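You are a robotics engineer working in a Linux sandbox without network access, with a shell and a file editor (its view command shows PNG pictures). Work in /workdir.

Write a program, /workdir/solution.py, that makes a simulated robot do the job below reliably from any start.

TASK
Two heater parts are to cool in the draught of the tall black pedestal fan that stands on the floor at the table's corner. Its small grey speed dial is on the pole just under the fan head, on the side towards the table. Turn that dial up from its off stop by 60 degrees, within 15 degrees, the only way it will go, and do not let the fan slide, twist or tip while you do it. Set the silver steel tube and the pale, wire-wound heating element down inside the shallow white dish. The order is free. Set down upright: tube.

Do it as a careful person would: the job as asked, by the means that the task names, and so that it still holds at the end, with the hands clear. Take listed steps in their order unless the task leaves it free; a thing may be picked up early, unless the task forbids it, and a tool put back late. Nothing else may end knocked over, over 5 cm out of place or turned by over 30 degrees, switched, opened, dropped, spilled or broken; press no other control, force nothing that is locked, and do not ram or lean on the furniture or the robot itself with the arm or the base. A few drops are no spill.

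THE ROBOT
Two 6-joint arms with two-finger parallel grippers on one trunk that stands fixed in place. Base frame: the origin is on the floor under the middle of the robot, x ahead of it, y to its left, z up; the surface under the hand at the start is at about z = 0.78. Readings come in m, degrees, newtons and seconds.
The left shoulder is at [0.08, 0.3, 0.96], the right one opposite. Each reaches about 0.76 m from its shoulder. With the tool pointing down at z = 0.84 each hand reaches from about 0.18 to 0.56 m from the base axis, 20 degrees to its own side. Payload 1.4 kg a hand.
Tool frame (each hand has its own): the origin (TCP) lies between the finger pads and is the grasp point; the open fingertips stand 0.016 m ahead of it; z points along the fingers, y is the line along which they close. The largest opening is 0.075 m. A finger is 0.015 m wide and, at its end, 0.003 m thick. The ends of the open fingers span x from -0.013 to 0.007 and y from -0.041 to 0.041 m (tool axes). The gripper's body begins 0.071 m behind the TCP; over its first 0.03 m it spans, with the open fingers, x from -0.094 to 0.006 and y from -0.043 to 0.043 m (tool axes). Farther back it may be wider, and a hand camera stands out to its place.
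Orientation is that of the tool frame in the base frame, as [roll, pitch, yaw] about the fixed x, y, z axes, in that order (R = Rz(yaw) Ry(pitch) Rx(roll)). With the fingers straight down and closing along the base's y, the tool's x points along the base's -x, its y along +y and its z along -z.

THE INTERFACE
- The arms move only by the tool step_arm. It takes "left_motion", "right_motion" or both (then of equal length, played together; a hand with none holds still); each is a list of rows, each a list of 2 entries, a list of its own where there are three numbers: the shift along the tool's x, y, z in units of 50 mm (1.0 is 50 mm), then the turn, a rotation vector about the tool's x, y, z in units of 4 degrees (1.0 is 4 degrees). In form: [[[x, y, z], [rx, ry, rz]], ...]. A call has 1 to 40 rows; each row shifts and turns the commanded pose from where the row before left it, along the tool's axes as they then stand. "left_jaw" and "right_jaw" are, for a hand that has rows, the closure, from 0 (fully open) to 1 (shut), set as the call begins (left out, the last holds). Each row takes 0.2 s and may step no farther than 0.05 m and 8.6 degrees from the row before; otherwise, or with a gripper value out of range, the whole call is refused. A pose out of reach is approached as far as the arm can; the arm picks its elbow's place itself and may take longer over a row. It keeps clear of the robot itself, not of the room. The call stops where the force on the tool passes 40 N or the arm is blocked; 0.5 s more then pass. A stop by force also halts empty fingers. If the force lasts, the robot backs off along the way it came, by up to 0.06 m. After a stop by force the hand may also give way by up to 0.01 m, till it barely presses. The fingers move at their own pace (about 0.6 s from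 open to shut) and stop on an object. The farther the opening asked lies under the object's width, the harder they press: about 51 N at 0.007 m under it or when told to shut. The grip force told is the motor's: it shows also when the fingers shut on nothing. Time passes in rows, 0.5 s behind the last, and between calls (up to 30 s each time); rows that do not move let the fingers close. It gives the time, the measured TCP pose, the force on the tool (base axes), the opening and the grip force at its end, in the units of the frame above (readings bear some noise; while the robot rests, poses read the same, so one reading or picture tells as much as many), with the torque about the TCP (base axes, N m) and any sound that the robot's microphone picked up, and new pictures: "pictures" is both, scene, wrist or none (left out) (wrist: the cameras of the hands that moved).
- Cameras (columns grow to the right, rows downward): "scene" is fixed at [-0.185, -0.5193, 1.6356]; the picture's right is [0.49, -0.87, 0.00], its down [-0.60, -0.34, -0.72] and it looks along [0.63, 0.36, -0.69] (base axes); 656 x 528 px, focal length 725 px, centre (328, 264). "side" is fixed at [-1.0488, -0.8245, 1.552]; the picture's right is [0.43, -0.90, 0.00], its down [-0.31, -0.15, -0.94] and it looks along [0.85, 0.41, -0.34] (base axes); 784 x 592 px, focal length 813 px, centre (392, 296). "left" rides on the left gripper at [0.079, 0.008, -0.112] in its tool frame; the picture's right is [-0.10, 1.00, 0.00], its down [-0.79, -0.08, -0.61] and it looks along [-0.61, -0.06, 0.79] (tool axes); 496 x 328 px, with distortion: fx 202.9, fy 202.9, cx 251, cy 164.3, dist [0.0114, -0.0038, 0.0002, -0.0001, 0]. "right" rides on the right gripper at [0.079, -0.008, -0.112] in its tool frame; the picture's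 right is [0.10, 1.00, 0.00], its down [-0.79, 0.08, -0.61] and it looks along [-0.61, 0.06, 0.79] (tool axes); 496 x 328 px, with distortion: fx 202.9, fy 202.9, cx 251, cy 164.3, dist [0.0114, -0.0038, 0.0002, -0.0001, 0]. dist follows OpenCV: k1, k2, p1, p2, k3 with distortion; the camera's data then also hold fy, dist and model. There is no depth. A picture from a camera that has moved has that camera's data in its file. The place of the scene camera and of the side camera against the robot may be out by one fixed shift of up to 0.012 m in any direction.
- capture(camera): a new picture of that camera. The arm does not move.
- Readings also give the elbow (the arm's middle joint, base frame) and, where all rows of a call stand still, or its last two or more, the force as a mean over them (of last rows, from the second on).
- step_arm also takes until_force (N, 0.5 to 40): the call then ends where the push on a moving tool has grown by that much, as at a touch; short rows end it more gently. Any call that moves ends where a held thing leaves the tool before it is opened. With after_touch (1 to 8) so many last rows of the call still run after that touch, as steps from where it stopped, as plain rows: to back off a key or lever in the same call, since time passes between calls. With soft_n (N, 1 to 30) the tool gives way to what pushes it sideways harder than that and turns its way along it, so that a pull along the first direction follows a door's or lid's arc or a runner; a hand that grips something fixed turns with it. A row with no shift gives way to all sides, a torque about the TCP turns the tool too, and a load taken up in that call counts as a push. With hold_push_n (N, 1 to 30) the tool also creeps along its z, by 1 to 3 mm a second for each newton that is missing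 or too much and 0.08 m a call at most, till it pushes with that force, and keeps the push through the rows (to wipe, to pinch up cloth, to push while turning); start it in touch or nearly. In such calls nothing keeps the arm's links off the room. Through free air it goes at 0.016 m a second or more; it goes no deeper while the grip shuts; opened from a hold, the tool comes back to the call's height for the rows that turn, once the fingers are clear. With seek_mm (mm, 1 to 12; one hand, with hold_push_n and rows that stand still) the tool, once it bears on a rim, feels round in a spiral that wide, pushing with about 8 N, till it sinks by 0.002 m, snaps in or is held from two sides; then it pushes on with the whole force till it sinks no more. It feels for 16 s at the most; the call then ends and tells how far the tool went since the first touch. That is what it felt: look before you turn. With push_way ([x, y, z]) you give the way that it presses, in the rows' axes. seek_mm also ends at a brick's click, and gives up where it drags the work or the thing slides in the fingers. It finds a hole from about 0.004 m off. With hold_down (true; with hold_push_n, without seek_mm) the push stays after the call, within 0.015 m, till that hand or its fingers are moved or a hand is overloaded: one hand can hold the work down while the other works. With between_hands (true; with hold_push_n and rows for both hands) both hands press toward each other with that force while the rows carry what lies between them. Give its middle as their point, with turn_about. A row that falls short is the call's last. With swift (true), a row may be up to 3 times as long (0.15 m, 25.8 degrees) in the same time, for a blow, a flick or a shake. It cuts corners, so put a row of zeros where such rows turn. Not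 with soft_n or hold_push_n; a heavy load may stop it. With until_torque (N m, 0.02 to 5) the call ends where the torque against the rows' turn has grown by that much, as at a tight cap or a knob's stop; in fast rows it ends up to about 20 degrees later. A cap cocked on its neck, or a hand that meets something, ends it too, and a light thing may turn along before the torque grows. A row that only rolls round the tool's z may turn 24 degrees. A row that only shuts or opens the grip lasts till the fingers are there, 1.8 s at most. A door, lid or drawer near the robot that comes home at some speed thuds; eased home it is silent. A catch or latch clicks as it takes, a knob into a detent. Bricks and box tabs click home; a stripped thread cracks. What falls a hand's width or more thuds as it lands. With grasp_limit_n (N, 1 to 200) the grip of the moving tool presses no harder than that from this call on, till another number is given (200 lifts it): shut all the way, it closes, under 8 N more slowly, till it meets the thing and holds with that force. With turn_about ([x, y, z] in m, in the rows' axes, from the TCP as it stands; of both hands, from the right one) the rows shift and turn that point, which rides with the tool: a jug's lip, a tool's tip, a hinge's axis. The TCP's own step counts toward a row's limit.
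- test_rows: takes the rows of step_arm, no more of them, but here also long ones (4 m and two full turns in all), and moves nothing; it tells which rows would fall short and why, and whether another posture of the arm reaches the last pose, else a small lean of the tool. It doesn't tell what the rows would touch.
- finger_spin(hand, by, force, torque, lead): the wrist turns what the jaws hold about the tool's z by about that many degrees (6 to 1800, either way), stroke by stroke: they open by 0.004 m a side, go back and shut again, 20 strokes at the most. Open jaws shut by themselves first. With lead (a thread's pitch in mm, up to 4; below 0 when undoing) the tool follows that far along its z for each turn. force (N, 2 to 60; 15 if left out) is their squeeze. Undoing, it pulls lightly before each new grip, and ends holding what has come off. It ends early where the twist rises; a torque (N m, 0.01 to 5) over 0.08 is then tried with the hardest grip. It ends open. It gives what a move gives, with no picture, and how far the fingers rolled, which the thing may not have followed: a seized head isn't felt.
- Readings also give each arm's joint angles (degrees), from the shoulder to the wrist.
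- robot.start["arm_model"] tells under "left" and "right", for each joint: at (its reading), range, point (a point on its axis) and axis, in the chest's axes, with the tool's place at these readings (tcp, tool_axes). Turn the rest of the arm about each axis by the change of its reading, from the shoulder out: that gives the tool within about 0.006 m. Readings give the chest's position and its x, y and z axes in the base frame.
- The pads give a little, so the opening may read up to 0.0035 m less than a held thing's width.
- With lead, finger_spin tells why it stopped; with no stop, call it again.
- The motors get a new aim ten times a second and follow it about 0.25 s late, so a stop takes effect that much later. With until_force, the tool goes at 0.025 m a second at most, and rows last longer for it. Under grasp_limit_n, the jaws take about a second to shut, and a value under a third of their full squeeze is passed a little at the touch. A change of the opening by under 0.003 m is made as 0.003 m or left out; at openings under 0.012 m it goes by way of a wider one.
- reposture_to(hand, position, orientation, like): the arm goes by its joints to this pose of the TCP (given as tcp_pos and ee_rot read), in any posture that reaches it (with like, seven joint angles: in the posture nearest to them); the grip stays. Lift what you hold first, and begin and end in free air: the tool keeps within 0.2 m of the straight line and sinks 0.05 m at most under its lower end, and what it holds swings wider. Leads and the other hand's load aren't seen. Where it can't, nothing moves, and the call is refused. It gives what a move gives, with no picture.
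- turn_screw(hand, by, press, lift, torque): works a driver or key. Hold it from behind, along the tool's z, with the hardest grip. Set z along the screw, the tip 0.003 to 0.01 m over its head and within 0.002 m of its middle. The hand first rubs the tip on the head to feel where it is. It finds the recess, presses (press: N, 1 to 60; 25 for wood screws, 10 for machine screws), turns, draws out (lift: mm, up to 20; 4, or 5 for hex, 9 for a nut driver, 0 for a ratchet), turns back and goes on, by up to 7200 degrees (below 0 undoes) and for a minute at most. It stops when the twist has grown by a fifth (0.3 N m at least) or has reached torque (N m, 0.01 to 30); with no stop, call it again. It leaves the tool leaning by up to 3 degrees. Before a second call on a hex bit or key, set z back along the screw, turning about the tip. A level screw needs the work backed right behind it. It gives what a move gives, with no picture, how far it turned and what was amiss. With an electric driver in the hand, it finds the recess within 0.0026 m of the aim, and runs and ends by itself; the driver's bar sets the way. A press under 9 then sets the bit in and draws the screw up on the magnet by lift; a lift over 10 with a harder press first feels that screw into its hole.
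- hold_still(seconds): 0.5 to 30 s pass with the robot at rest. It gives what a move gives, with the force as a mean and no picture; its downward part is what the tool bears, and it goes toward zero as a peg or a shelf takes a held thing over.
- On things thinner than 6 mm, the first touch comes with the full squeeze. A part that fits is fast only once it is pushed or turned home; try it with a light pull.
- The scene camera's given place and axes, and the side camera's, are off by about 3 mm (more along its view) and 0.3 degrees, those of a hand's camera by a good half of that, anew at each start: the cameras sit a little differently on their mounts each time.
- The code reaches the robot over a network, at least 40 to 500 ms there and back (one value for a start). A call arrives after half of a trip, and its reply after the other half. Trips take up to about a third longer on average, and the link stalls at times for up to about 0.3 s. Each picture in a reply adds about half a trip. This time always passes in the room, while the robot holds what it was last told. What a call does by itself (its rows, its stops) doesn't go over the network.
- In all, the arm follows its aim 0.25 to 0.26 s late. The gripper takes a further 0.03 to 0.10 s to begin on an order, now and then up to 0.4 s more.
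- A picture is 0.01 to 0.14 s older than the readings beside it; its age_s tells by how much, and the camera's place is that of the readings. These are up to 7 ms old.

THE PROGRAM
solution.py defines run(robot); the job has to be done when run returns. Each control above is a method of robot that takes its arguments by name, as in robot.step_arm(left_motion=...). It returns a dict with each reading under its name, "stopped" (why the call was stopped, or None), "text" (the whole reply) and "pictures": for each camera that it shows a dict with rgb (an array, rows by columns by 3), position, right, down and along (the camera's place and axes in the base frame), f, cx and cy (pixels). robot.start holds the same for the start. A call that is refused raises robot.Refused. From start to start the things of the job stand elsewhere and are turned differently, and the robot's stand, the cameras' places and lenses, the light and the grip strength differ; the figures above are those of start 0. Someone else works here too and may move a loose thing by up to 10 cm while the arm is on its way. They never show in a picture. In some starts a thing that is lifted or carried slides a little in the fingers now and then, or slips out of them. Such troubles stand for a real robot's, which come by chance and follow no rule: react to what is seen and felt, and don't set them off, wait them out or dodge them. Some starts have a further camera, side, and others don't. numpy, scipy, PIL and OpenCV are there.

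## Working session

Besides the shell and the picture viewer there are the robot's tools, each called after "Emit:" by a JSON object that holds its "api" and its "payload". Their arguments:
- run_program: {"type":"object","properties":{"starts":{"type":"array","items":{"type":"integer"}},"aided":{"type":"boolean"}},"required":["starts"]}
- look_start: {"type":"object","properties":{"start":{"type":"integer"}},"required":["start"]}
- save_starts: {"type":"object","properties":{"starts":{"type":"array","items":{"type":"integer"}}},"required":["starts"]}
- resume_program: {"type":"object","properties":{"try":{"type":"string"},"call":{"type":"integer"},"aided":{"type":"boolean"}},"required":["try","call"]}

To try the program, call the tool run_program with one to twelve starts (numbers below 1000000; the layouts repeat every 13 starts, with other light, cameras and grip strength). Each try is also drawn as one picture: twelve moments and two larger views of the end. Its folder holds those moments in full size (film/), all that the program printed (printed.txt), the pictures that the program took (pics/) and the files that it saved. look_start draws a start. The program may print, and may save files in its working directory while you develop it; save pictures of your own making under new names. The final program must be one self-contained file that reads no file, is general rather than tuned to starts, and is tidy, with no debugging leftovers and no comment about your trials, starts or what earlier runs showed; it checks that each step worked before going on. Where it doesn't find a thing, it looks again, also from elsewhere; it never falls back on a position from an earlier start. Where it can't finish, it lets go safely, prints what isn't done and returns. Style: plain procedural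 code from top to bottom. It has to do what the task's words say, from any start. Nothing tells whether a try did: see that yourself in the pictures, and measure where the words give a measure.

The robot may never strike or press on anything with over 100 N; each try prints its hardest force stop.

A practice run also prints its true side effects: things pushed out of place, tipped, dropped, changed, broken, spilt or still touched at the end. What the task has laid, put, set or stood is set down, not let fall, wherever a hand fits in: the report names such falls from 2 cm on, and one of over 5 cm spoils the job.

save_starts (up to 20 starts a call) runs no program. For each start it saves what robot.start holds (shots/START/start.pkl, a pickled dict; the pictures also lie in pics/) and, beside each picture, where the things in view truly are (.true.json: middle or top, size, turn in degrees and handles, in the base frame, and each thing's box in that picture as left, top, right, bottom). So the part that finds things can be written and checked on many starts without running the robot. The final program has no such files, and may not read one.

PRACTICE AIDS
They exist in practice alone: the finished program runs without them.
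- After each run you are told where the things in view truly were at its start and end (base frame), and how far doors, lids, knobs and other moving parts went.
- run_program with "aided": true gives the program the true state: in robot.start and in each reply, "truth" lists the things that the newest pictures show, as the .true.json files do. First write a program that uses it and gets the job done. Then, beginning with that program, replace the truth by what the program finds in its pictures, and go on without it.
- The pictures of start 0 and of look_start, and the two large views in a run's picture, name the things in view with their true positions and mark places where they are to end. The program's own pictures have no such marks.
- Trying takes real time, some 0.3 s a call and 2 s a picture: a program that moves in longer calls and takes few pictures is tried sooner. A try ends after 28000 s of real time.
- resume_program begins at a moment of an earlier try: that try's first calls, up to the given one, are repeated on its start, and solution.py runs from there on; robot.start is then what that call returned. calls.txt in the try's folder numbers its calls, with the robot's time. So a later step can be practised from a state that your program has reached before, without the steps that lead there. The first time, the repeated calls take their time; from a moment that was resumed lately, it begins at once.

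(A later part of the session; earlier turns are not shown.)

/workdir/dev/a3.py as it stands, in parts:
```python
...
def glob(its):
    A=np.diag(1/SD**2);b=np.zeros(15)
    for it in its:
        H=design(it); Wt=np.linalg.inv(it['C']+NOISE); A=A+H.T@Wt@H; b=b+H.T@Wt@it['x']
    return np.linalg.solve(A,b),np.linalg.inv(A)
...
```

```bash
cd /workdir; grep -A1 "^shut.* w 0\.04" runs/0{17,21,26,27}_start*/debug.txt | cut -c1-170; python - <<'E'
import glob,re
for d in sorted(glob.glob('/workdir/runs/022_start*')):
    s=open(d+'/calls.txt').read().splitlines()
    print(d,len(s),s[30][:200]); break
E
```

```text
runs/026_start13/debug.txt:shut t 367.2 None F [-3.8, 1.2, 1.1] w 0.0413 24.5  off [ 2.5  0.5 -0.2] 0.8
runs/026_start13/debug.txt-lifted t 369.9 None F [-3.0, 0.3, -3.0] w 0.0417 25.8  off [-2.3  0.5 71.7] 0.6
--
runs/026_start15/debug.txt:shut t 348.3 None F [-3.5, 0.1, -0.1] w 0.0425 24.5  off [-0.7 -0.6 -2.5] 0.3
runs/026_start15/debug.txt-tally {'bench': [73.0, 88.0], 'fan': [155.0, 211.0], 'element': [48.0, 68.0], 'dish': [148.0, 182.0]}
--
runs/026_start15/debug.txt:shut t 501.9 None F [0.7, -0.3, 2.4] w 0.0425 24.4  off [ 1.2 -1.1 -2. ] 0.8
runs/026_start15/debug.txt-tally {'bench': [62.0, 81.0], 'fan': [156.0, 211.0], 'element': [70.0, 82.0], 'dish': [125.0, 158.0]}
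--
runs/026_start15/debug.txt:shut t 587.3 None F [-0.8, 1.1, 2.0] w 0.0425 24.8  off [ 1.  -0.7 -0.8] 0.2
runs/026_start15/debug.txt-tally {'bench': [76.0, 103.0], 'fan': [155.0, 211.0], 'element': [66.0, 116.0], 'dish': [103.0, 167.0]}
--
runs/026_start15/debug.txt:shut t 720.9 None F [-1.6, 0.9, 1.1] w 0.0425 24.5  off [ 0.7 -0.4  0.3] 0.5
runs/026_start15/debug.txt-tally {'bench': [89.0, 106.0], 'fan': [161.0, 217.0], 'dish': [133.0, 173.0], 'element': [89.0, 113.0]}
--
runs/026_start15/debug.txt:shut t 820.7 None F [0.6, 0.1, 1.5] w 0.0425 24.9  off [-3.  -0.9 -2. ] 0.5
runs/026_start15/debug.txt-tally {'bench': [76.0, 94.0], 'fan': [156.0, 211.0], 'dish': [92.0, 127.0], 'element': [31.0, 56.0]}
--
runs/026_start15/debug.txt:shut t 974.9 None F [4.3, 0.9, -1.0] w 0.0425 23.7  off [-0.6 -0.7  2.2] 0.3
runs/026_start15/debug.txt-tally {'bench': [51.0, 71.0], 'fan': [162.0, 249.0], 'element': [20.0, 28.0], 'dish': [118.0, 160.0]}
--
runs/026_start15/debug.txt:shut t 1183.9 None F [-1.1, -0.5, 2.5] w 0.0421 24.4  off [ 2.2 -1.  -0.3] 0.6
runs/026_start15/debug.txt-tally {'bench': [77.0, 98.0], 'fan': [155.0, 211.0], 'element': [51.0, 68.0], 'dish': [121.0, 160.0]}
--
runs/026_start15/debug.txt:shut t 1317.3 None F [2.1, 0.9, 2.0] w 0.0417 24.4  off [-1.4  0.2 -0.9] 0.4
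runs/026_start15/debug.txt-tally {'bench': [81.0, 102.0], 'fan': [156.0, 233.0], 'element': [71.0, 94.0], 'dish': [126.0, 173.0]}
--
runs/026_start16/debug.txt:shut t 316.2 None F [-1.3, 0.8, 1.8] w 0.0407 24.4  off [-0.8 -1.1 -2.9] 0.3
runs/026_start16/debug.txt-lifted t 318.8 None F [1.1, -0.5, -3.8] w 0.0407 24.8  off [-7.6  0.4 61.6] 2.2
--
runs/026_start16/debug.txt:shut t 1022.4 None F [-0.5, 0.5, 1.4] w 0.0424 25.0  off [-1.   1.3 -1.7] 0.4
runs/026_start16/debug.txt-tally {'bench': [89.0, 108.0], 'fan': [144.0, 178.0], 'dish': [158.0, 210.0], 'element': [114.0, 150.0]}
--
runs/026_start16/debug.txt:shut t 1152.0 None F [0.1, -0.5, 1.1] w 0.0422 25.0  off [-1.4 -0.1 -1.2] 0.1
runs/026_start16/debug.txt-tally {'bench': [77.0, 95.0], 'fan': [142.0, 173.0], 'dish': [161.0, 220.0], 'element': [128.0, 158.0]}
--
runs/026_start16/debug.txt:shut t 1274.1 None F [-1.3, 0.2, 2.2] w 0.0422 24.8  off [-0.9 -0.2 -1.5] 0.3
runs/026_start16/debug.txt-tally {'bench': [96.0, 106.0], 'fan': [174.0, 224.0], 'dish': [55.0, 119.0], 'element': [51.0, 66.0]}
--
runs/026_start16/debug.txt:shut t 1463.1 None F [-2.9, 0.6, 1.1] w 0.042 24.7  off [ 0.2  1.7 -1.6] 0.2
runs/026_start16/debug.txt-tally {'bench': [80.0, 91.0], 'fan': [143.0, 177.0], 'element': [67.0, 85.0], 'dish': [161.0, 198.0]}
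--
runs/026_start16/debug.txt:shut t 1577.7 None F [-2.3, 1.1, 2.1] w 0.0405 23.4  off [-1.   0.9  0.4] 0.4
runs/026_start16/debug.txt-lifted t 1580.1 None F [5.7, -1.5, -3.2] w 0.0405 23.1  off [-5.5 -0.9 60.4] 2.1
--
runs/026_start16/debug.txt:shut t 2308.0 None F [-2.0, 1.1, 0.2] w 0.0433 25.0  off [-0.4  0.5 -3.1] 0.5
runs/026_start16/debug.txt-tally {'bench': [66.0, 80.0], 'fan': [141.0, 173.0], 'dish': [155.0, 204.0]}
--
runs/026_start16/debug.txt:shut t 2485.7 None F [-4.6, 1.4, 1.9] w 0.0424 24.6  off [ 0.4  0.2 -1.7] 0.5
runs/026_start16/debug.txt-tally {'bench': [71.0, 84.0], 'fan': [141.0, 173.0], 'dish': [147.0, 219.0], 'element': [102.0, 150.0]}
--
runs/026_start16/debug.txt:shut t 2610.6 None F [-2.1, 1.6, 0.9] w 0.0424 25.0  off [-1.3  0.7 -2.1] 0.7
runs/026_start16/debug.txt-tally {'bench': [101.0, 110.0], 'fan': [167.0, 211.0], 'dish': [114.0, 218.0], 'element': [85.0, 118.0]}
--
runs/026_start16/debug.txt:shut t 2754.7 None F [-1.0, 0.5, 3.2] w 0.0424 24.8  off [-0.8  0.4 -1.2] 0.0
runs/026_start16/debug.txt-tally {'bench': [85.0, 92.0], 'fan': [142.0, 173.0], 'element': [26.0, 62.0], 'dish': [163.0, 199.0]}
--
runs/026_start16/debug.txt:shut t 2951.2 None F [-3.1, 1.3, 0.8] w 0.0424 25.2  off [-0.9  1.1 -0.7] 0.4
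runs/026_start16/debug.txt-tally {'bench': [61.0, 70.0], 'fan': [141.0, 173.0], 'element': [61.0, 108.0], 'dish': [153.0, 193.0]}
--
runs/026_start16/debug.txt:shut t 3138.4 None F [0.9, 0.5, 1.1] w 0.0422 24.3  off [-1.7  1.  -0.5] 0.4
--
runs/027_start28/debug.txt:shut t 377.8 None F [0.0, 0.0, 2.8] w 0.0402 22.7  off [ 2.4 -0.2 -0.4] 1.1
runs/027_start28/debug.txt-tally {'bench': [77.0, 79.0], 'fan': [109.0, 184.0], 'dish': [33.0, 189.0], 'element': [53.0, 118.0]}
/workdir/runs/022_start45 102 31 144.1 s step_arm
```

```bash
cd /workdir; grep -v "tally\|^find" runs/026_start13/debug.txt | grep -B14 -A8 "^shut.* w 0\.04" | cut -c1-230
```

```text
take 0 True t 256.8 None F [-5.9, 1.7, -1.2] w 0.0745 0.0  off [-5.6  4.1 34.4] 0.8
shut t 265.9 None F [-1.4, 1.2, -1.1] w 0.0 17.9  off [ 1.4 -1.5 -2.7] 0.6
LOOK 18 call 73 t 279.2 seen ['be', 'fa', 'di', 'el', 'tu']  di [-1, -3, 0] el [-2, -3, 1] tu [2, -4, 0]
LOOK 19 call 75 t 295.6 seen ['be', 'fa', 'di', 'el', 'tu']  di [-1, -4, 0] el [-1, -4, 1] tu [1, -4, 0]
LOOK 20 call 83 t 320.7 seen ['be', 'fa', 'di', 'el', 'tu']  di [-1, -4, 0] el [-2, -4, 1] tu [-3, -6, 0]
grooves [[0.44, 0.0], [0.0, 0.0], [0.4, 0.0], [0.01, 0.0]]
plan [('tube', 'dish')] 7.42 1.28 [[-0.09, 0.95, 0.7, -0.62, -0.45, 0.05, -1.0, 0.81]]
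plan [('tube', 'bench'), ('tube', 'dish')] 5.2 1.19 [[-0.22, 0.93, -0.04, -1.0, -0.11, 0.71, 1.0, 1.0], [0.4, 0.06, 0.69, -0.62, -0.54, 0.53, 0.02, 0.59]]
plan [('tube', 'side'), ('tube', 'dish')] 3.0 1.23 [[0.16, 0.12, -0.63, -0.91, 0.6, 0.48, 1.0, -0.36], [-0.37, 0.4, 0.91, -0.63, -0.5, 0.0, -0.11, 0.93]]
plan [('tube', 'nearer'), ('tube', 'dish')] 2.17 0.93 [[-0.28, -0.79, -0.67, -0.82, 0.59, 0.5, -0.06, -1.0], [-0.38, 0.32, 0.98, -0.56, -0.49, -0.15, 0.05, -0.21]]
LOOK 21 call 86 t 354.4 seen ['be', 'fa', 'di', 'el', 'tu']  di [-2, -4, 0] el [-2, -5, 1] tu [-2, -4, 0]
take 0.035 True t 354.4 None F [-5.4, 2.1, 0.5] w 0.0746 0.1  off [-12.1  -6.   68.6] 1.0
LOOK 22 call 90 t 360.9 seen ['be', 'fa', 'di', 'el', 'tu']  di [-2, -4, 0] el [-2, -4, 1] tu [-2, -4, 0]
take 0 True t 360.9 None F [-1.4, 0.8, -1.1] w 0.0746 0.0  off [-6.  -6.4 36.8] 0.3
shut t 367.2 None F [-3.8, 1.2, 1.1] w 0.0413 24.5  off [ 2.5  0.5 -0.2] 0.8
lifted t 369.9 None F [-3.0, 0.3, -3.0] w 0.0417 25.8  off [-2.3  0.5 71.7] 0.6
LOOK 23 call 94 t 370.9 seen ['be', 'fa', 'di']  di [-2, -4, 0] el [40, -22, 1] tu [4, 11, 1]
LOOK 24 call 96 t 379.2 seen ['be', 'fa', 'di', 'el']  di [-1, -4, 0] el [-1, -4, 0] tu [-6, 9, -9]
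spot 0.5037102469951081 [[-0.9, -0.17, -0.2, -0.81, 0.59, 0.52, -0.02, -0.55], [-0.37, 0.42, 0.93, -0.53, -0.41, 0.02, 0.07, -0.45]]
put 0 t 379.2 None F [6.0, -0.3, -0.4] w 0.0415 25.7  off [187.2   7.2  94.7] 175.9
ferry [0.    0.    0.012] 0.06 0.05
LOOK 25 call 98 t 392.4 seen ['be', 'fa', 'di', 'el']  di [-2, -4, 0] el [-1, -5, 0] tu [7, -21, 2]
put 1 t 392.4 None F [1.0, 0.0, -0.4] w 0.0415 25.2  off [ 4.8  1.1 70.8] 0.9
```

```bash
cd /workdir; cp solution.py final_028.py; cp -r src src_028
```

```text
(no output)
```

Emit:
{"api": "run_program", "payload": {"starts": [57,58,59,60,61,62,63,64,65,66,67,68], "aided": false}}

```text
start 57: the program ran to its end; ended at 325 s after 108 calls; force stops 0; side effects: none; picture: runs/028_start57/film.png
truly, at the start (base frame, m): second line fan speed dial middle [0.773, 0.31, 0.955], turned to 0.0 degrees (shut 0.0, open 180.0); returned heating element middle [0.595, -0.252, 0.795], turned 42.0 degrees; counting dish top [0.755, -0.187, 0.784], turned -105.0 degrees; sample heater tube middle [0.451, -0.307, 0.827], turned -74.0 degrees; counting dish middle [0.755, -0.187, 0.797], turned -105.0 degrees
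truly, at the end (base frame, m): second line fan speed dial middle [0.773, 0.31, 0.955], turned to 60.1 degrees (shut 0.0, open 180.0); returned heating element middle [0.751, -0.218, 0.799], turned -5.0 degrees; counting dish top [0.755, -0.187, 0.784], turned -105.0 degrees; sample heater tube middle [0.747, -0.15, 0.831], turned -9.0 degrees; counting dish middle [0.755, -0.187, 0.797], turned -105.0 degrees; second line fan rotor middle [0.85, 0.176, 1.168], turned to 143482.0 degrees (shut 0.0, open 360.0)
truly, parts that move: second line fan speed dial turns from 0 (shut) to 180 (open) degrees: 0 at the start, 0 to 60.2 on the way, 60.1 at the end; second line fan head turns from -12 (shut) to 16 (open) degrees: 0.1 at the start, 0.1 to 0.6 on the way, 0.6 at the end; second line fan rotor turns from 0 (shut) to 360 (open) degrees: -0 at the start, -0 to 143482 on the way, 143482 at the end
Done: both parts are in the dish and the dial is turned up.

start 58: the program ran to its end; ended at 271 s after 88 calls; force stops 0; side effects: none; picture: runs/028_start58/film.png
truly, at the start (base frame, m): second line fan speed dial middle [0.624, -0.469, 0.955], turned to 0.0 degrees (shut 0.0, open 180.0); returned heating element middle [0.189, -0.627, 0.795], turned 18.0 degrees; counting dish top [0.339, -0.817, 0.784], turned -134.0 degrees; sample heater tube middle [0.134, -0.554, 0.827], turned -130.0 degrees; counting dish middle [0.339, -0.817, 0.797], turned -134.0 degrees
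truly, at the end (base frame, m): second line fan speed dial middle [0.624, -0.472, 0.955], turned to 60.0 degrees (shut 0.0, open 180.0); returned heating element middle [0.366, -0.794, 0.799], turned -37.0 degrees; counting dish top [0.339, -0.817, 0.784], turned -134.0 degrees; sample heater tube middle [0.309, -0.862, 0.831], turned 157.0 degrees; counting dish middle [0.339, -0.817, 0.797], turned -134.0 degrees
truly, parts that move: second line fan speed dial turns from 0 (shut) to 180 (open) degrees: 0 at the start, 0 to 61.7 on the way, 60 at the end; second line fan rotor turns from 0 (shut) to 360 (open) degrees: -0 at the start, -0 to 192693 on the way, 192693 at the end; second line fan head turns from -12 (shut) to 16 (open) degrees: 0.1 at the start, 0.1 to 0.9 on the way, 0.9 at the end
Done: both parts are in the dish and the dial is turned up.

start 59: the program ran to its end; ended at 252 s after 87 calls; force stops 0; side effects: none; picture: runs/028_start59/film.png
truly, at the start (base frame, m): second line fan speed dial middle [0.723, 0.16, 0.955], turned to 0.0 degrees (shut 0.0, open 180.0); returned heating element middle [0.564, -0.289, 0.795], turned 65.0 degrees; counting dish top [0.752, -0.4, 0.784], turned 34.0 degrees; sample heater tube middle [0.477, -0.392, 0.827], turned -32.0 degrees; counting dish middle [0.752, -0.4, 0.797], turned 34.0 degrees
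truly, at the end (base frame, m): second line fan speed dial middle [0.723, 0.16, 0.955], turned to 60.1 degrees (shut 0.0, open 180.0); returned heating element middle [0.743, -0.412, 0.799], turned -10.0 degrees; counting dish top [0.752, -0.4, 0.784], turned 34.0 degrees; sample heater tube middle [0.771, -0.359, 0.831], turned 28.0 degrees; counting dish middle [0.752, -0.4, 0.797], turned 34.0 degrees
truly, parts that move: second line fan speed dial turns from 0 (shut) to 180 (open) degrees: 0 at the start, 0 to 61.5 on the way, 60.1 at the end; second line fan head turns from -12 (shut) to 16 (open) degrees: 0.1 at the start, 0.1 to 0.6 on the way, 0.6 at the end; second line fan rotor turns from 0 (shut) to 360 (open) degrees: -0 at the start, -0 to 108914 on the way, 108914 at the end
Done: both parts are in the dish and the dial is turned up.

start 60: the program ran to its end; ended at 295 s after 107 calls; force stops 0; side effects: none; picture: runs/028_start60/film.png
truly, at the start (base frame, m): second line fan speed dial middle [0.673, 0.16, 0.955], turned to 0.0 degrees (shut 0.0, open 180.0); returned heating element middle [0.357, -0.251, 0.795], turned -175.0 degrees; counting dish top [0.61, -0.414, 0.784], turned 179.0 degrees; sample heater tube middle [0.386, -0.435, 0.827], turned -140.0 degrees; counting dish middle [0.61, -0.414, 0.797], turned 179.0 degrees
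truly, at the end (base frame, m): second line fan speed dial middle [0.673, 0.16, 0.955], turned to 75.2 degrees (shut 0.0, open 180.0); returned heating element middle [0.587, -0.414, 0.799], turned 129.0 degrees; counting dish top [0.61, -0.414, 0.784], turned 179.0 degrees; sample heater tube middle [0.659, -0.392, 0.831], turned -50.0 degrees; counting dish middle [0.61, -0.414, 0.797], turned 179.0 degrees
truly, parts that move: second line fan speed dial turns from 0 (shut) to 180 (open) degrees: 0 at the start, 0 to 75.2 on the way, 75.2 at the end; second line fan rotor turns from 0 (shut) to 360 (open) degrees: -0 at the start, -0 to 301140 on the way, 301140 at the end; second line fan head turns from -12 (shut) to 16 (open) degrees: 0.1 at the start, 0.1 to 1.1 on the way, 1.1 at the end
Done: both parts are in the dish and the dial is turned up.

start 61: the program ran to its end; ended at 242 s after 85 calls; force stops 0; side effects: none; picture: runs/028_start61/film.png
truly, at the start (base frame, m): second line fan speed dial middle [0.623, 0.06, 0.955], turned to 0.0 degrees (shut 0.0, open 180.0); returned heating element middle [0.436, -0.337, 0.795], turned 13.0 degrees; counting dish top [0.619, -0.423, 0.784], turned -120.0 degrees; sample heater tube middle [0.472, -0.46, 0.827], turned 127.0 degrees; counting dish middle [0.619, -0.423, 0.797], turned -120.0 degrees
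truly, at the end (base frame, m): second line fan speed dial middle [0.623, 0.06, 0.955], turned to 60.0 degrees (shut 0.0, open 180.0); returned heating element middle [0.638, -0.401, 0.799], turned -31.0 degrees; counting dish top [0.619, -0.423, 0.784], turned -120.0 degrees; sample heater tube middle [0.584, -0.447, 0.831], turned 139.0 degrees; counting dish middle [0.619, -0.423, 0.797], turned -120.0 degrees; second line fan rotor middle [0.7, -0.074, 1.168], turned to 158785.7 degrees (shut 0.0, open 360.0); second line fan head middle [0.691, -0.058, 1.168], turned to 0.7 degrees (shut -12.0, open 16.0)
truly, parts that move: second line fan speed dial turns from 0 (shut) to 180 (open) degrees: 0 at the start, 0 to 62.6 on the way, 60 at the end; second line fan rotor turns from 0 (shut) to 360 (open) degrees: -0 at the start, -0 to 158786 on the way, 158786 at the end; second line fan head turns from -12 (shut) to 16 (open) degrees: 0.1 at the start, 0.1 to 0.7 on the way, 0.7 at the end
Done: both parts are in the dish and the dial is turned up.

start 62: the program ran to its end; ended at 252 s after 87 calls; force stops 0; side effects: none; picture: runs/028_start62/film.png
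truly, at the start (base frame, m): second line fan speed dial middle [0.623, 0.16, 0.955], turned to 0.0 degrees (shut 0.0, open 180.0); returned heating element middle [0.348, -0.253, 0.795], turned 82.0 degrees; counting dish top [0.553, -0.425, 0.784], turned 8.0 degrees; sample heater tube middle [0.517, -0.268, 0.827], turned -56.0 degrees; counting dish middle [0.553, -0.425, 0.797], turned 8.0 degrees
truly, at the end (base frame, m): second line fan speed dial middle [0.623, 0.16, 0.955], turned to 60.0 degrees (shut 0.0, open 180.0); returned heating element middle [0.538, -0.427, 0.799], turned -36.0 degrees; counting dish top [0.553, -0.425, 0.784], turned 8.0 degrees; sample heater tube middle [0.599, -0.392, 0.831], turned -69.0 degrees; counting dish middle [0.553, -0.425, 0.797], turned 8.0 degrees
truly, parts that move: second line fan speed dial turns from 0 (shut) to 180 (open) degrees: 0 at the start, 0 to 63.3 on the way, 60 at the end; second line fan rotor turns from 0 (shut) to 360 (open) degrees: -0 at the start, -0 to 118567 on the way, 118567 at the end; second line fan head turns from -12 (shut) to 16 (open) degrees: 0.1 at the start, 0.1 to 0.6 on the way, 0.6 at the end
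Done: both parts are in the dish and the dial is turned up.

start 63: the program ran to its end; ended at 258 s after 87 calls; force stops 0; side effects: none; picture: runs/028_start63/film.png
truly, at the start (base frame, m): second line fan speed dial middle [0.623, 0.06, 0.955], turned to 0.0 degrees (shut 0.0, open 180.0); returned heating element middle [0.436, -0.466, 0.795], turned 31.0 degrees; counting dish top [0.655, -0.44, 0.784], turned 7.0 degrees; sample heater tube middle [0.315, -0.493, 0.827], turned 134.0 degrees; counting dish middle [0.655, -0.44, 0.797], turned 7.0 degrees
truly, at the end (base frame, m): second line fan speed dial middle [0.623, 0.06, 0.955], turned to 60.0 degrees (shut 0.0, open 180.0); returned heating element middle [0.672, -0.435, 0.799], turned -30.0 degrees; counting dish top [0.655, -0.44, 0.784], turned 7.0 degrees; sample heater tube middle [0.617, -0.473, 0.831], turned -117.0 degrees; counting dish middle [0.655, -0.44, 0.797], turned 7.0 degrees
truly, parts that move: second line fan speed dial turns from 0 (shut) to 180 (open) degrees: 0 at the start, 0 to 62.4 on the way, 60 at the end; second line fan rotor turns from 0 (shut) to 360 (open) degrees: -0 at the start, -0 to 107306 on the way, 107306 at the end; second line fan head turns from -12 (shut) to 16 (open) degrees: 0.1 at the start, 0.1 to 0.5 on the way, 0.5 at the end
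Done: both parts are in the dish and the dial is turned up.

start 64: the program ran to its end; ended at 505 s after 154 calls; force stops 0; side effects: none; picture: runs/028_start64/film.png
truly, at the start (base frame, m): second line fan speed dial middle [0.773, 0.31, 0.955], turned to 0.0 degrees (shut 0.0, open 180.0); returned heating element middle [0.562, -0.087, 0.795], turned -167.0 degrees; counting dish top [0.76, -0.25, 0.784], turned -99.0 degrees; sample heater tube middle [0.531, -0.153, 0.827], turned -27.0 degrees; counting dish middle [0.76, -0.25, 0.797], turned -99.0 degrees
truly, at the end (base frame, m): second line fan speed dial middle [0.773, 0.31, 0.955], turned to 60.0 degrees (shut 0.0, open 180.0); returned heating element middle [0.755, -0.284, 0.799], turned 172.0 degrees; counting dish top [0.763, -0.251, 0.784], turned -100.0 degrees; sample heater tube middle [0.756, -0.211, 0.831], turned 8.0 degrees; counting dish middle [0.763, -0.251, 0.797], turned -100.0 degrees
truly, parts that move: second line fan speed dial turns from 0 (shut) to 180 (open) degrees: 0 at the start, 0 to 62.7 on the way, 60 at the end; second line fan head turns from -12 (shut) to 16 (open) degrees: 0.1 at the start, 0.1 to 0.6 on the way, 0.6 at the end; second line fan rotor turns from 0 (shut) to 360 (open) degrees: -0 at the start, -0 to 108667 on the way, 108667 at the end
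Done: both parts are in the dish and the dial is turned up.

start 65: the program ran to its end; ended at 244 s after 83 calls; force stops 0; side effects: none; picture: runs/028_start65/film.png
truly, at the start (base frame, m): second line fan speed dial middle [0.623, 0.11, 0.955], turned to 0.0 degrees (shut 0.0, open 180.0); returned heating element middle [0.329, -0.287, 0.795], turned 2.0 degrees; counting dish top [0.539, -0.433, 0.784], turned 97.0 degrees; sample heater tube middle [0.292, -0.361, 0.827], turned 96.0 degrees; counting dish middle [0.539, -0.433, 0.797], turned 97.0 degrees
truly, at the end (base frame, m): second line fan speed dial middle [0.623, 0.11, 0.955], turned to 60.0 degrees (shut 0.0, open 180.0); returned heating element middle [0.542, -0.445, 0.799], turned -126.0 degrees; counting dish top [0.539, -0.433, 0.784], turned 97.0 degrees; sample heater tube middle [0.509, -0.39, 0.831], turned 175.0 degrees; counting dish middle [0.539, -0.433, 0.797], turned 97.0 degrees
truly, parts that move: second line fan speed dial turns from 0 (shut) to 180 (open) degrees: 0 at the start, 0 to 62.4 on the way, 60 at the end; second line fan rotor turns from 0 (shut) to 360 (open) degrees: -0 at the start, -0 to 100623 on the way, 100623 at the end; second line fan head turns from -12 (shut) to 16 (open) degrees: 0.1 at the start, 0.1 to 0.5 on the way, 0.5 at the end
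Done: both parts are in the dish and the dial is turned up.

start 66: the program ran to its end; ended at 557 s after 161 calls; force stops 0; side effects: none; picture: runs/028_start66/film.png
truly, at the start (base frame, m): second line fan speed dial middle [0.573, 0.01, 0.955], turned to 0.0 degrees (shut 0.0, open 180.0); returned heating element middle [0.319, -0.424, 0.795], turned 7.0 degrees; counting dish top [0.752, -0.483, 0.784], turned 166.0 degrees; sample heater tube middle [0.421, -0.545, 0.827], turned -158.0 degrees; counting dish middle [0.752, -0.483, 0.797], turned 166.0 degrees
truly, at the end (base frame, m): second line fan speed dial middle [0.573, 0.01, 0.955], turned to 60.0 degrees (shut 0.0, open 180.0); returned heating element middle [0.737, -0.504, 0.799], turned -22.0 degrees; counting dish top [0.752, -0.483, 0.784], turned 166.0 degrees; sample heater tube middle [0.756, -0.451, 0.831], turned -81.0 degrees; counting dish middle [0.752, -0.483, 0.797], turned 166.0 degrees
truly, parts that move: second line fan speed dial turns from 0 (shut) to 180 (open) degrees: 0 at the start, 0 to 63.1 on the way, 60 at the end; second line fan rotor turns from 0 (shut) to 360 (open) degrees: -0 at the start, -0 to 105491 on the way, 105491 at the end; second line fan head turns from -12 (shut) to 16 (open) degrees: 0.1 at the start, 0.1 to 0.5 on the way, 0.5 at the end
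Done: both parts are in the dish and the dial is turned up.

start 67: the program ran to its end; ended at 294 s after 87 calls; force stops 0; side effects: none; picture: runs/028_start67/film.png
truly, at the start (base frame, m): second line fan speed dial middle [0.573, 0.11, 0.955], turned to 0.0 degrees (shut 0.0, open 180.0); returned heating element middle [0.354, -0.353, 0.795], turned 135.0 degrees; counting dish top [0.599, -0.406, 0.784], turned -97.0 degrees; sample heater tube middle [0.459, -0.402, 0.827], turned -125.0 degrees; counting dish middle [0.599, -0.406, 0.797], turned -97.0 degrees
truly, at the end (base frame, m): second line fan speed dial middle [0.573, 0.11, 0.955], turned to 60.1 degrees (shut 0.0, open 180.0); returned heating element middle [0.606, -0.379, 0.799], turned 135.0 degrees; counting dish top [0.599, -0.406, 0.784], turned -97.0 degrees; sample heater tube middle [0.58, -0.444, 0.831], turned -154.0 degrees; counting dish middle [0.599, -0.406, 0.797], turned -97.0 degrees; second line fan rotor middle [0.651, -0.024, 1.166], turned to 253990.7 degrees (shut 0.0, open 360.0); second line fan head middle [0.641, -0.008, 1.167], turned to 1.0 degrees (shut -12.0, open 16.0)
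truly, parts that move: second line fan speed dial turns from 0 (shut) to 180 (open) degrees: 0 at the start, 0 to 61.3 on the way, 60.1 at the end; second line fan rotor turns from 0 (shut) to 360 (open) degrees: -0 at the start, -0 to 253991 on the way, 253991 at the end; second line fan head turns from -12 (shut) to 16 (open) degrees: 0.1 at the start, 0.1 to 1 on the way, 1 at the end
Done: both parts are in the dish and the dial is turned up.

start 68: the program ran to its end; ended at 263 s after 87 calls; force stops 0; side effects: none; picture: runs/028_start68/film.png
truly, at the start (base frame, m): second line fan speed dial middle [0.623, 0.16, 0.955], turned to 0.0 degrees (shut 0.0, open 180.0); returned heating element middle [0.313, -0.29, 0.795], turned -155.0 degrees; counting dish top [0.57, -0.314, 0.784], turned 52.0 degrees; sample heater tube middle [0.41, -0.373, 0.827], turned -169.0 degrees; counting dish middle [0.57, -0.314, 0.797], turned 52.0 degrees
truly, at the end (base frame, m): second line fan speed dial middle [0.623, 0.16, 0.955], turned to 60.1 degrees (shut 0.0, open 180.0); returned heating element middle [0.552, -0.342, 0.799], turned 142.0 degrees; counting dish top [0.57, -0.314, 0.784], turned 52.0 degrees; sample heater tube middle [0.582, -0.272, 0.831], turned -93.0 degrees; counting dish middle [0.57, -0.314, 0.797], turned 52.0 degrees
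truly, parts that move: second line fan speed dial turns from 0 (shut) to 180 (open) degrees: 0 at the start, 0 to 60.3 on the way, 60.1 at the end; second line fan rotor turns from 0 (shut) to 360 (open) degrees: -0 at the start, -0 to 157672 on the way, 157672 at the end; second line fan head turns from -12 (shut) to 16 (open) degrees: 0.1 at the start, 0.1 to 0.7 on the way, 0.7 at the end
Done: both parts are in the dish and the dial is turned up.
```

```bash
cd /workdir; ls runs/028_start60 runs/028_start60/pics | head -100; sed -n 45,110p runs/028_start60/calls.txt
```

```text
runs/028_start60:
calls.txt
film
film.png
pics
printed.txt
solution.py

runs/028_start60/pics:
000_left.json
000_left.png
000_right.json
000_right.png
000_scene.json
000_scene.png
000_side.json
000_side.png
003_left.json
003_left.png
006_right.json
006_right.png
006_scene.json
006_scene.png
010_right.json
010_right.png
013_right.json
013_right.png
019_right.json
019_right.png
019_scene.json
019_scene.png
022_right.json
022_right.png
022_scene.json
022_scene.png
033_right.json
033_right.png
033_scene.json
033_scene.png
040_right.json
040_right.png
040_scene.json
040_scene.png
044_right.json
044_right.png
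046_right.json
046_right.png
051_right.json
051_right.png
051_scene.json
051_scene.png
053_right.json
053_right.png
053_scene.json
053_scene.png
063_right.json
063_right.png
063_scene.json
063_scene.png
069_right.json
069_right.png
069_scene.json
069_scene.png
074_right.json
074_right.png
077_right.json
077_right.png
079_right.json
079_right.png
081_right.json
081_right.png
103_right.json
103_right.png
105_right.json
105_right.png
107_right.json
107_right.png
110_right.json
110_right.png
126_right.json
126_right.png
131_right.json
131_right.png
131_scene.json
131_scene.png
45 142.3 s step_arm
46 143.7 s step_arm
47 145.0 s step_arm
48 145.8 s step_arm
49 146.6 s step_arm
50 149.0 s step_arm
51 151.5 s step_arm
52 152.9 s step_arm
53 158.0 s step_arm
54 158.7 s step_arm
55 163.2 s step_arm
56 168.8 s step_arm
57 174.1 s step_arm
58 174.9 s step_arm
59 180.8 s step_arm
60 181.6 s step_arm
61 184.0 s step_arm
62 184.8 s step_arm
63 187.0 s step_arm
64 187.8 s step_arm
65 190.6 s step_arm
66 193.8 s step_arm
67 195.5 s step_arm
68 198.1 s step_arm
69 199.3 s step_arm
70 201.8 s step_arm
71 205.0 s step_arm
72 206.4 s step_arm
73 209.1 s step_arm
74 210.3 s step_arm
75 211.4 s step_arm
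76 212.6 s step_arm
77 215.2 s step_arm
78 218.3 s step_arm
79 219.7 s step_arm
80 222.4 s step_arm
81 229.6 s step_arm
82 230.3 s step_arm
83 236.6 s step_arm
84 237.3 s step_arm
85 239.8 s step_arm
86 240.6 s step_arm
87 242.9 s step_arm
88 243.6 s step_arm
89 245.1 s step_arm
90 246.3 s step_arm
91 247.4 s step_arm
92 250.0 s step_arm
93 252.4 s step_arm
94 253.7 s step_arm
95 255.9 s step_arm
96 257.1 s step_arm
97 260.1 s step_arm
98 262.5 s step_arm
99 263.8 s step_arm
100 266.4 s step_arm
101 273.4 s step_arm
102 274.1 s step_arm
103 276.9 s step_arm
104 284.0 s step_arm
105 288.3 s step_arm
106 289.1 s step_arm
107 294.7 s step_arm
```

View /workdir/runs/028_start60/film.png

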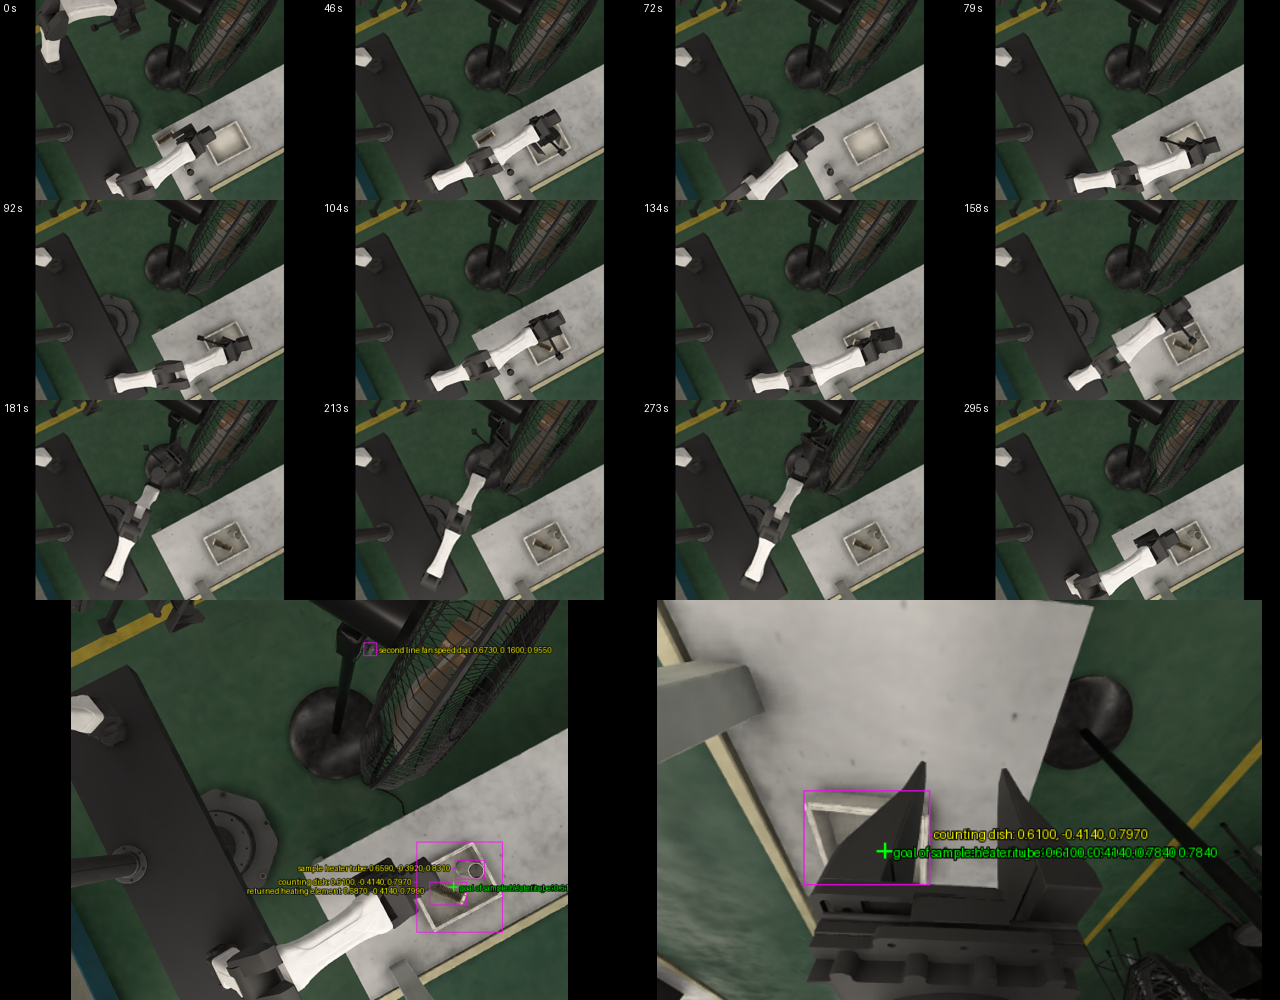

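```bash
cd /workdir; python - <<'E'
import cv2,numpy as np
ims=[cv2.imread(f'runs/028_start60/pics/{n}_right.png') for n in ('074','081','103','105','110','126')]
ims=[cv2.resize(i,None,fx=1.5,fy=1.5,interpolation=cv2.INTER_CUBIC) for i in ims]
cv2.imwrite('v/d60.png',np.vstack([np.hstack(ims[i:i+2]) for i in (0,2,4)]))
E
cat dev/solution_wrap.py; cat src/p9.py; cat dev/solution_res46.py
```

```text
import sys; sys.path.insert(0,'/workdir/dev')
from ex import *
def run(robot):
    robot=Rec(robot); instrument(); job=start_job(robot)
    try: print(do_job(job))
    except Exception: traceback.print_exc(file=sys.stdout)
    finally: robot.save()
def debug(*a, job=None, hand=None, goal=None):
    if job is not None:
        r = job["reply"]
        a += ("t", r["t"], r["stopped"], "F", r[hand + "_contact_force"], "w", r[hand + "_width"], r[hand + "_finger_force"], r.get("heard", ""))
        if goal is not None:
            now = tool_pose(job, hand)
            a += ("off", ((now[:3, 3] - goal[:3, 3]) * 1000).round(1), round(float(apart(goal, now)[1]), 1))
    print(*a, file=open("debug.txt", "a"))
import sys; sys.path.insert(0,'/workdir/dev')
from ex import *
def run(robot):
    robot=Rec(robot); instrument(); now=robot.start
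    robot.start=start=pickle.load(open('/workdir/shots/46/start.pkl','rb')); robot.log=[('start',{},start)]
    job=start_job(robot)
    try:
        study(job,[make_view(start,n) for n in start['pictures']],OBJECTS)
        for n in PARTS: forget(job,n)
        job['reply']=now; robot.log.append(('resume',{},now)); job['command']={h:read_pose(now,h) for h in HANDS}
        job['belief']=assume(job['belief'],SLOT['tube'],np.r_[tool_pose(job,'right')[:2,3],0,TABLE_Z,0,0],FRESH['tube'])
        job['belief']=assume(job['belief'],SLOT['element'],np.r_[.766,-.4,2,TABLE_Z+.004,0,0],FRESH['element'])
        job['fallen']={'tube'}; job['set down']={'element'}
        move_parts(job,'right'); print([bool(in_dish(job,n)) for n in PARTS])
    except Exception: traceback.print_exc(file=sys.stdout)
    finally: robot.save()
```

View /workdir/v/d60.png

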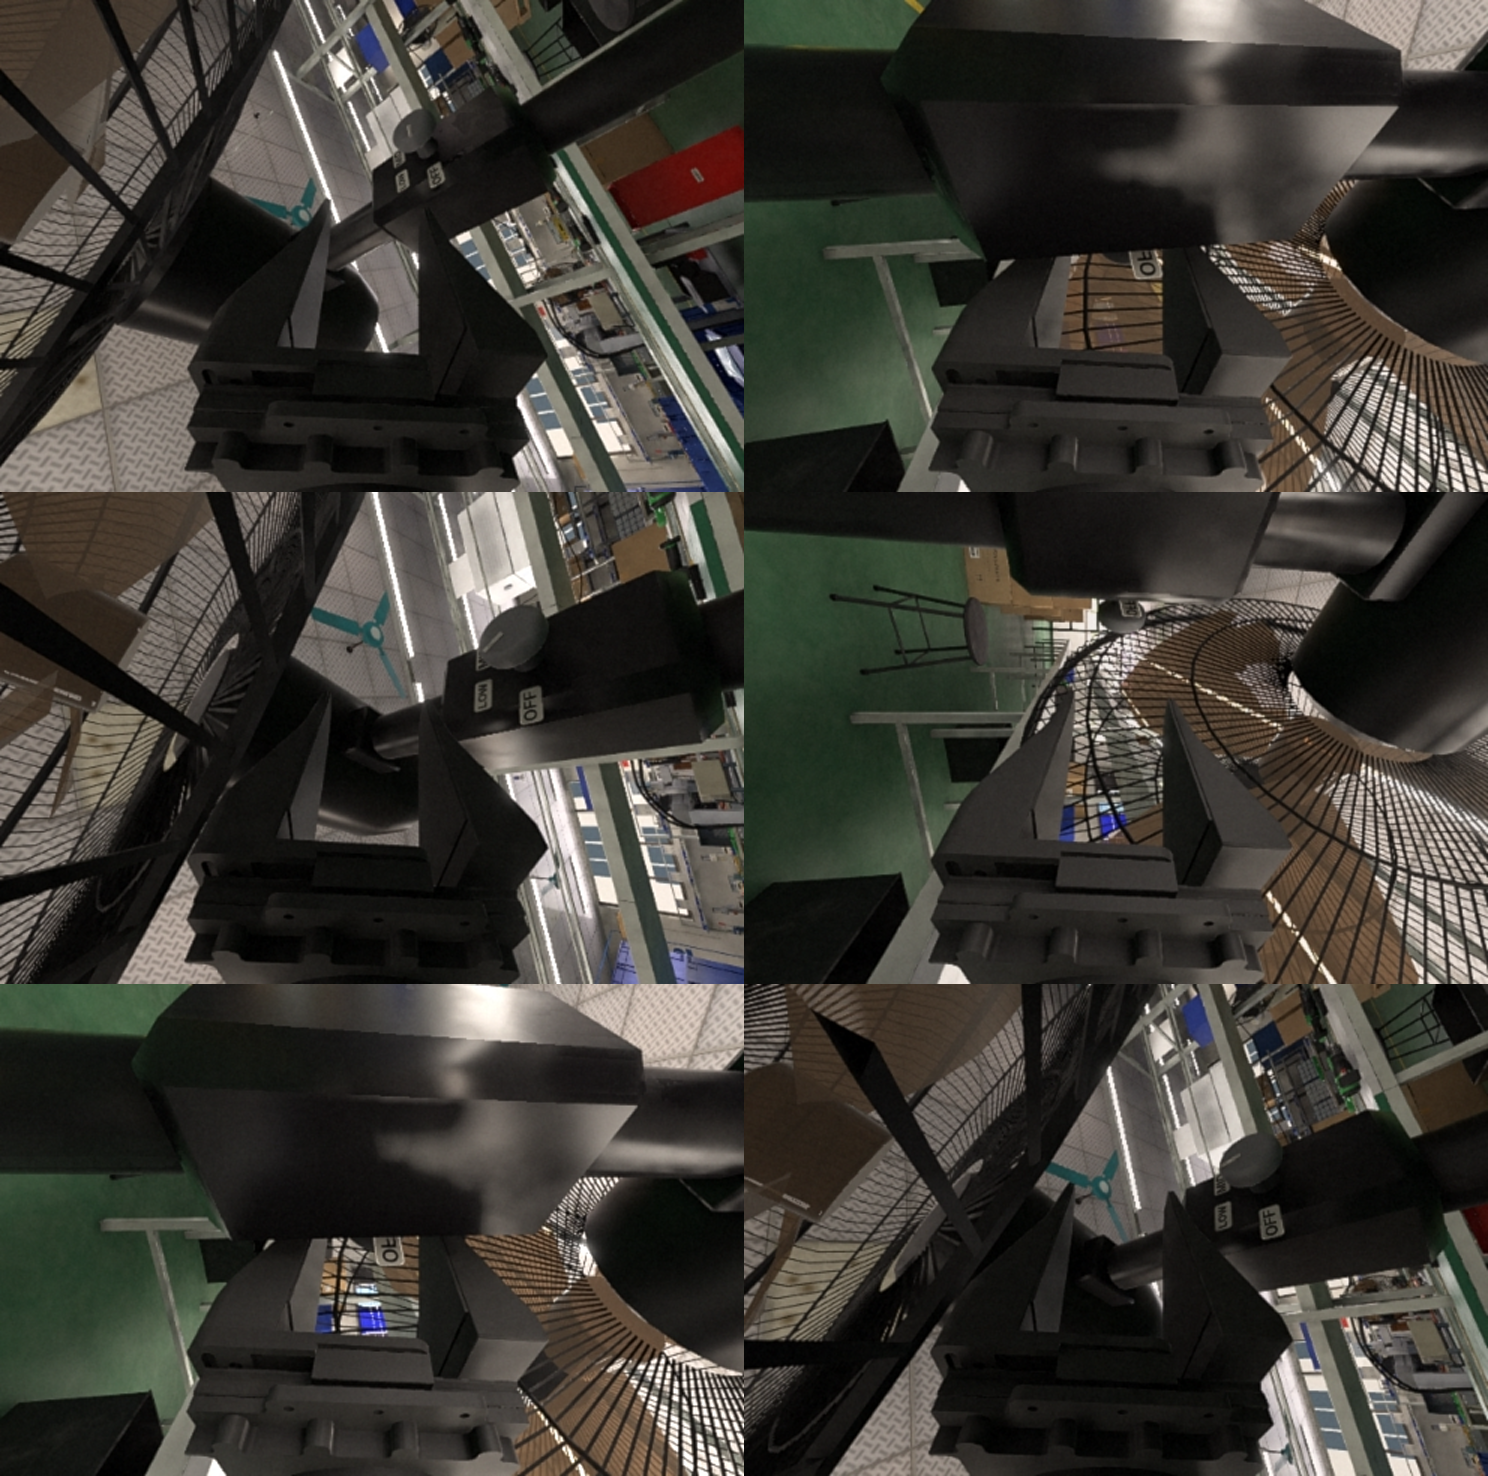

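```bash
cd /workdir; cp dev/solution_wrap.py solution.py
```

```text
(no output)
```

Emit:
{"api": "run_program", "payload": {"starts": [60,58], "aided": true}}

```text
start 60: the program ran to its end; ended at 256 s after 84 calls; force stops 0; side effects: none; picture: runs/029_start60/film.png
truly, at the start (base frame, m): second line fan speed dial middle [0.673, 0.16, 0.955], turned to 0.0 degrees (shut 0.0, open 180.0); returned heating element middle [0.357, -0.251, 0.795], turned -175.0 degrees; counting dish top [0.61, -0.414, 0.784], turned 179.0 degrees; sample heater tube middle [0.386, -0.435, 0.827], turned -140.0 degrees; counting dish middle [0.61, -0.414, 0.797], turned 179.0 degrees
truly, at the end (base frame, m): second line fan speed dial middle [0.673, 0.16, 0.955], turned to 59.8 degrees (shut 0.0, open 180.0); returned heating element middle [0.606, -0.432, 0.799], turned -166.0 degrees; counting dish top [0.61, -0.414, 0.784], turned 179.0 degrees; sample heater tube middle [0.565, -0.386, 0.831], turned -108.0 degrees; counting dish middle [0.61, -0.414, 0.797], turned 179.0 degrees
truly, parts that move: second line fan speed dial turns from 0 (shut) to 180 (open) degrees: 0 at the start, 0 to 62.9 on the way, 59.8 at the end; second line fan rotor turns from 0 (shut) to 360 (open) degrees: -0 at the start, -0 to 118897 on the way, 118897 at the end; second line fan head turns from -12 (shut) to 16 (open) degrees: 0.1 at the start, 0.1 to 0.6 on the way, 0.6 at the end
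[]

start 58: the program ran to its end; ended at 269 s after 90 calls; force stops 0; side effects: none; picture: runs/029_start58/film.png
truly, at the start (base frame, m): second line fan speed dial middle [0.624, -0.469, 0.955], turned to 0.0 degrees (shut 0.0, open 180.0); returned heating element middle [0.189, -0.627, 0.795], turned 18.0 degrees; counting dish top [0.339, -0.817, 0.784], turned -134.0 degrees; sample heater tube middle [0.134, -0.554, 0.827], turned -130.0 degrees; counting dish middle [0.339, -0.817, 0.797], turned -134.0 degrees
truly, at the end (base frame, m): second line fan speed dial middle [0.624, -0.469, 0.955], turned to 41.5 degrees (shut 0.0, open 180.0); returned heating element middle [0.357, -0.802, 0.799], turned -44.0 degrees; counting dish top [0.339, -0.817, 0.784], turned -134.0 degrees; sample heater tube middle [0.294, -0.837, 0.831], turned -43.0 degrees; counting dish middle [0.339, -0.817, 0.797], turned -134.0 degrees
truly, parts that move: second line fan speed dial turns from 0 (shut) to 180 (open) degrees: 0 at the start, 0 to 41.5 on the way, 41.5 at the end; second line fan rotor turns from 0 (shut) to 360 (open) degrees: -0 at the start, -0 to 107306 on the way, 107306 at the end; second line fan head turns from -12 (shut) to 16 (open) degrees: 0.1 at the start, 0.1 to 0.6 on the way, 0.6 at the end
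[]
```

```bash
cd /workdir; cp final_028.py solution.py; for s in 58 60; do echo == $s; grep -v "tally\|^find" runs/029_start$s/debug.txt | sed -n '/^fan/,$p' | cut -c1-220; done
```

```text
== 58
fan [111. 167.] [   0.642   -0.422 -105.061    0.       0.002   -0.015] [-0.2  0.   0.4 -2.4 -1.6  2.2 -0.  -0.2  0.1 -0.2  0.1 -0.1]
fan [53. 86.] [   0.642   -0.422 -105.062    0.      -0.001   -0.014] [-0.2 -0.   0.4 -2.5 -1.6  2.2 -0.1 -0.2 -0.2 -0.2  0.1  0.1]
fan [51. 81.] [   0.642   -0.422 -105.057    0.      -0.002   -0.014] [-0.2 -0.1  0.4 -2.5 -1.6  2.2 -0.3 -0.2 -0.2 -0.1  0.4  0. ]
fan [39. 75.] [   0.642   -0.422 -105.055    0.      -0.002   -0.013] [-0.3 -0.1  0.5 -2.4 -1.6  2.2 -0.2 -0.2 -0.3  0.1  0.3 -0.1]
shut t 210.3 None F [0.0, 1.0, 2.4] w 0.0272 30.9  off [0.9 1.1 0.8] 0.9
swung t 213.6 None F [-8.5, 0.8, 0.4] w 0.0275 32.1 click off [-2.8  3.3  2.4] 1.8
shut t 222.7 None F [-2.0, 0.5, -0.3] w 0.0272 26.9  off [1.9 0.1 1.3] 0.5
swung t 225.8 None F [0.4, -1.0, 0.1] w 0.0272 26.4  off [1.6 1.4 0.5] 2.2
shut t 234.8 None F [-0.7, 0.1, -0.9] w 0.0275 25.5  off [0.2 0.9 1.4] 0.6
swung t 238.0 None F [-3.9, -0.8, -1.9] w 0.0275 26.2  off [0.1 0.4 1.2] 0.5
fan [107. 141.] [   0.642   -0.422 -105.052    0.      -0.003   -0.014] [-0.3 -0.1  0.4 -2.4 -1.6  2.2 -0.  -0.  -0.  -0.1  0.1  0. ]
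pointer 41 0.9174555676120234
LOOK 15 call 89 t 262.7 seen ['be', 'fa', 'di', 'el', 'tu']  di [5, 3, 0] el [4, 3, 1] tu [5, 3, 0]
== 60
fan [127. 169.] [  0.653   0.2   -60.64   -0.      0.055  -0.01 ] [ 0.4  0.1 -0.1 -0.4  1.5 -2.1  0.   0.1  0.2  0.1  0.  -0.1]
fan [50. 83.] [  0.653   0.2   -60.633  -0.      0.058  -0.01 ] [ 0.4  0.1  0.  -0.5  1.5 -2.2 -0.   0.1  0.2  0.1  0.  -0.1]
fan [55. 84.] [  0.653   0.2   -60.634  -0.      0.056  -0.009] [ 0.3  0.1  0.  -0.4  1.5 -2.2 -0.1  0.1  0.1  0.2  0.1  0. ]
fan [32. 67.] [  0.653   0.2   -60.631  -0.      0.054  -0.009] [ 0.3  0.   0.1 -0.5  1.5 -2.2 -0.   0.1  0.1  0.3  0.2  0. ]
shut t 197.1 None F [-4.1, -3.2, 2.4] w 0.0273 28.3  off [ 1.2 -0.7 -0.4] 0.7
swung t 200.3 None F [-5.4, -3.6, -1.5] w 0.0273 28.7  off [0.2 0.8 0.4] 0.4
shut t 207.0 None F [-1.5, -1.1, 1.4] w 0.0273 29.3  off [-1.1 -1.4 -0.4] 1.1
swung t 210.2 None F [0.9, -0.2, -1.8] w 0.0273 28.3  off [-0.1 -1.9  1. ] 0.7
shut t 220.3 None F [-1.0, -1.0, 2.4] w 0.0276 27.4  off [ 0.3 -0.8 -0.6] 0.5
swung t 223.6 None F [10.6, 7.5, -2.7] w 0.0276 28.1 click off [-1.3  0.7  1.1] 0.4
fan [114. 158.] [  0.653   0.2   -60.627  -0.      0.053  -0.009] [ 0.3  0.   0.2 -0.5  1.5 -2.2 -0.2  0.1  0.1  0.1  0.1 -0.1]
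pointer 63 0.8244917527334712
LOOK 15 call 83 t 250.7 seen ['be', 'fa', 'di', 'el', 'tu']  di [2, 0, 0] el [2, 1, 0] tu [3, 1, 1]
```

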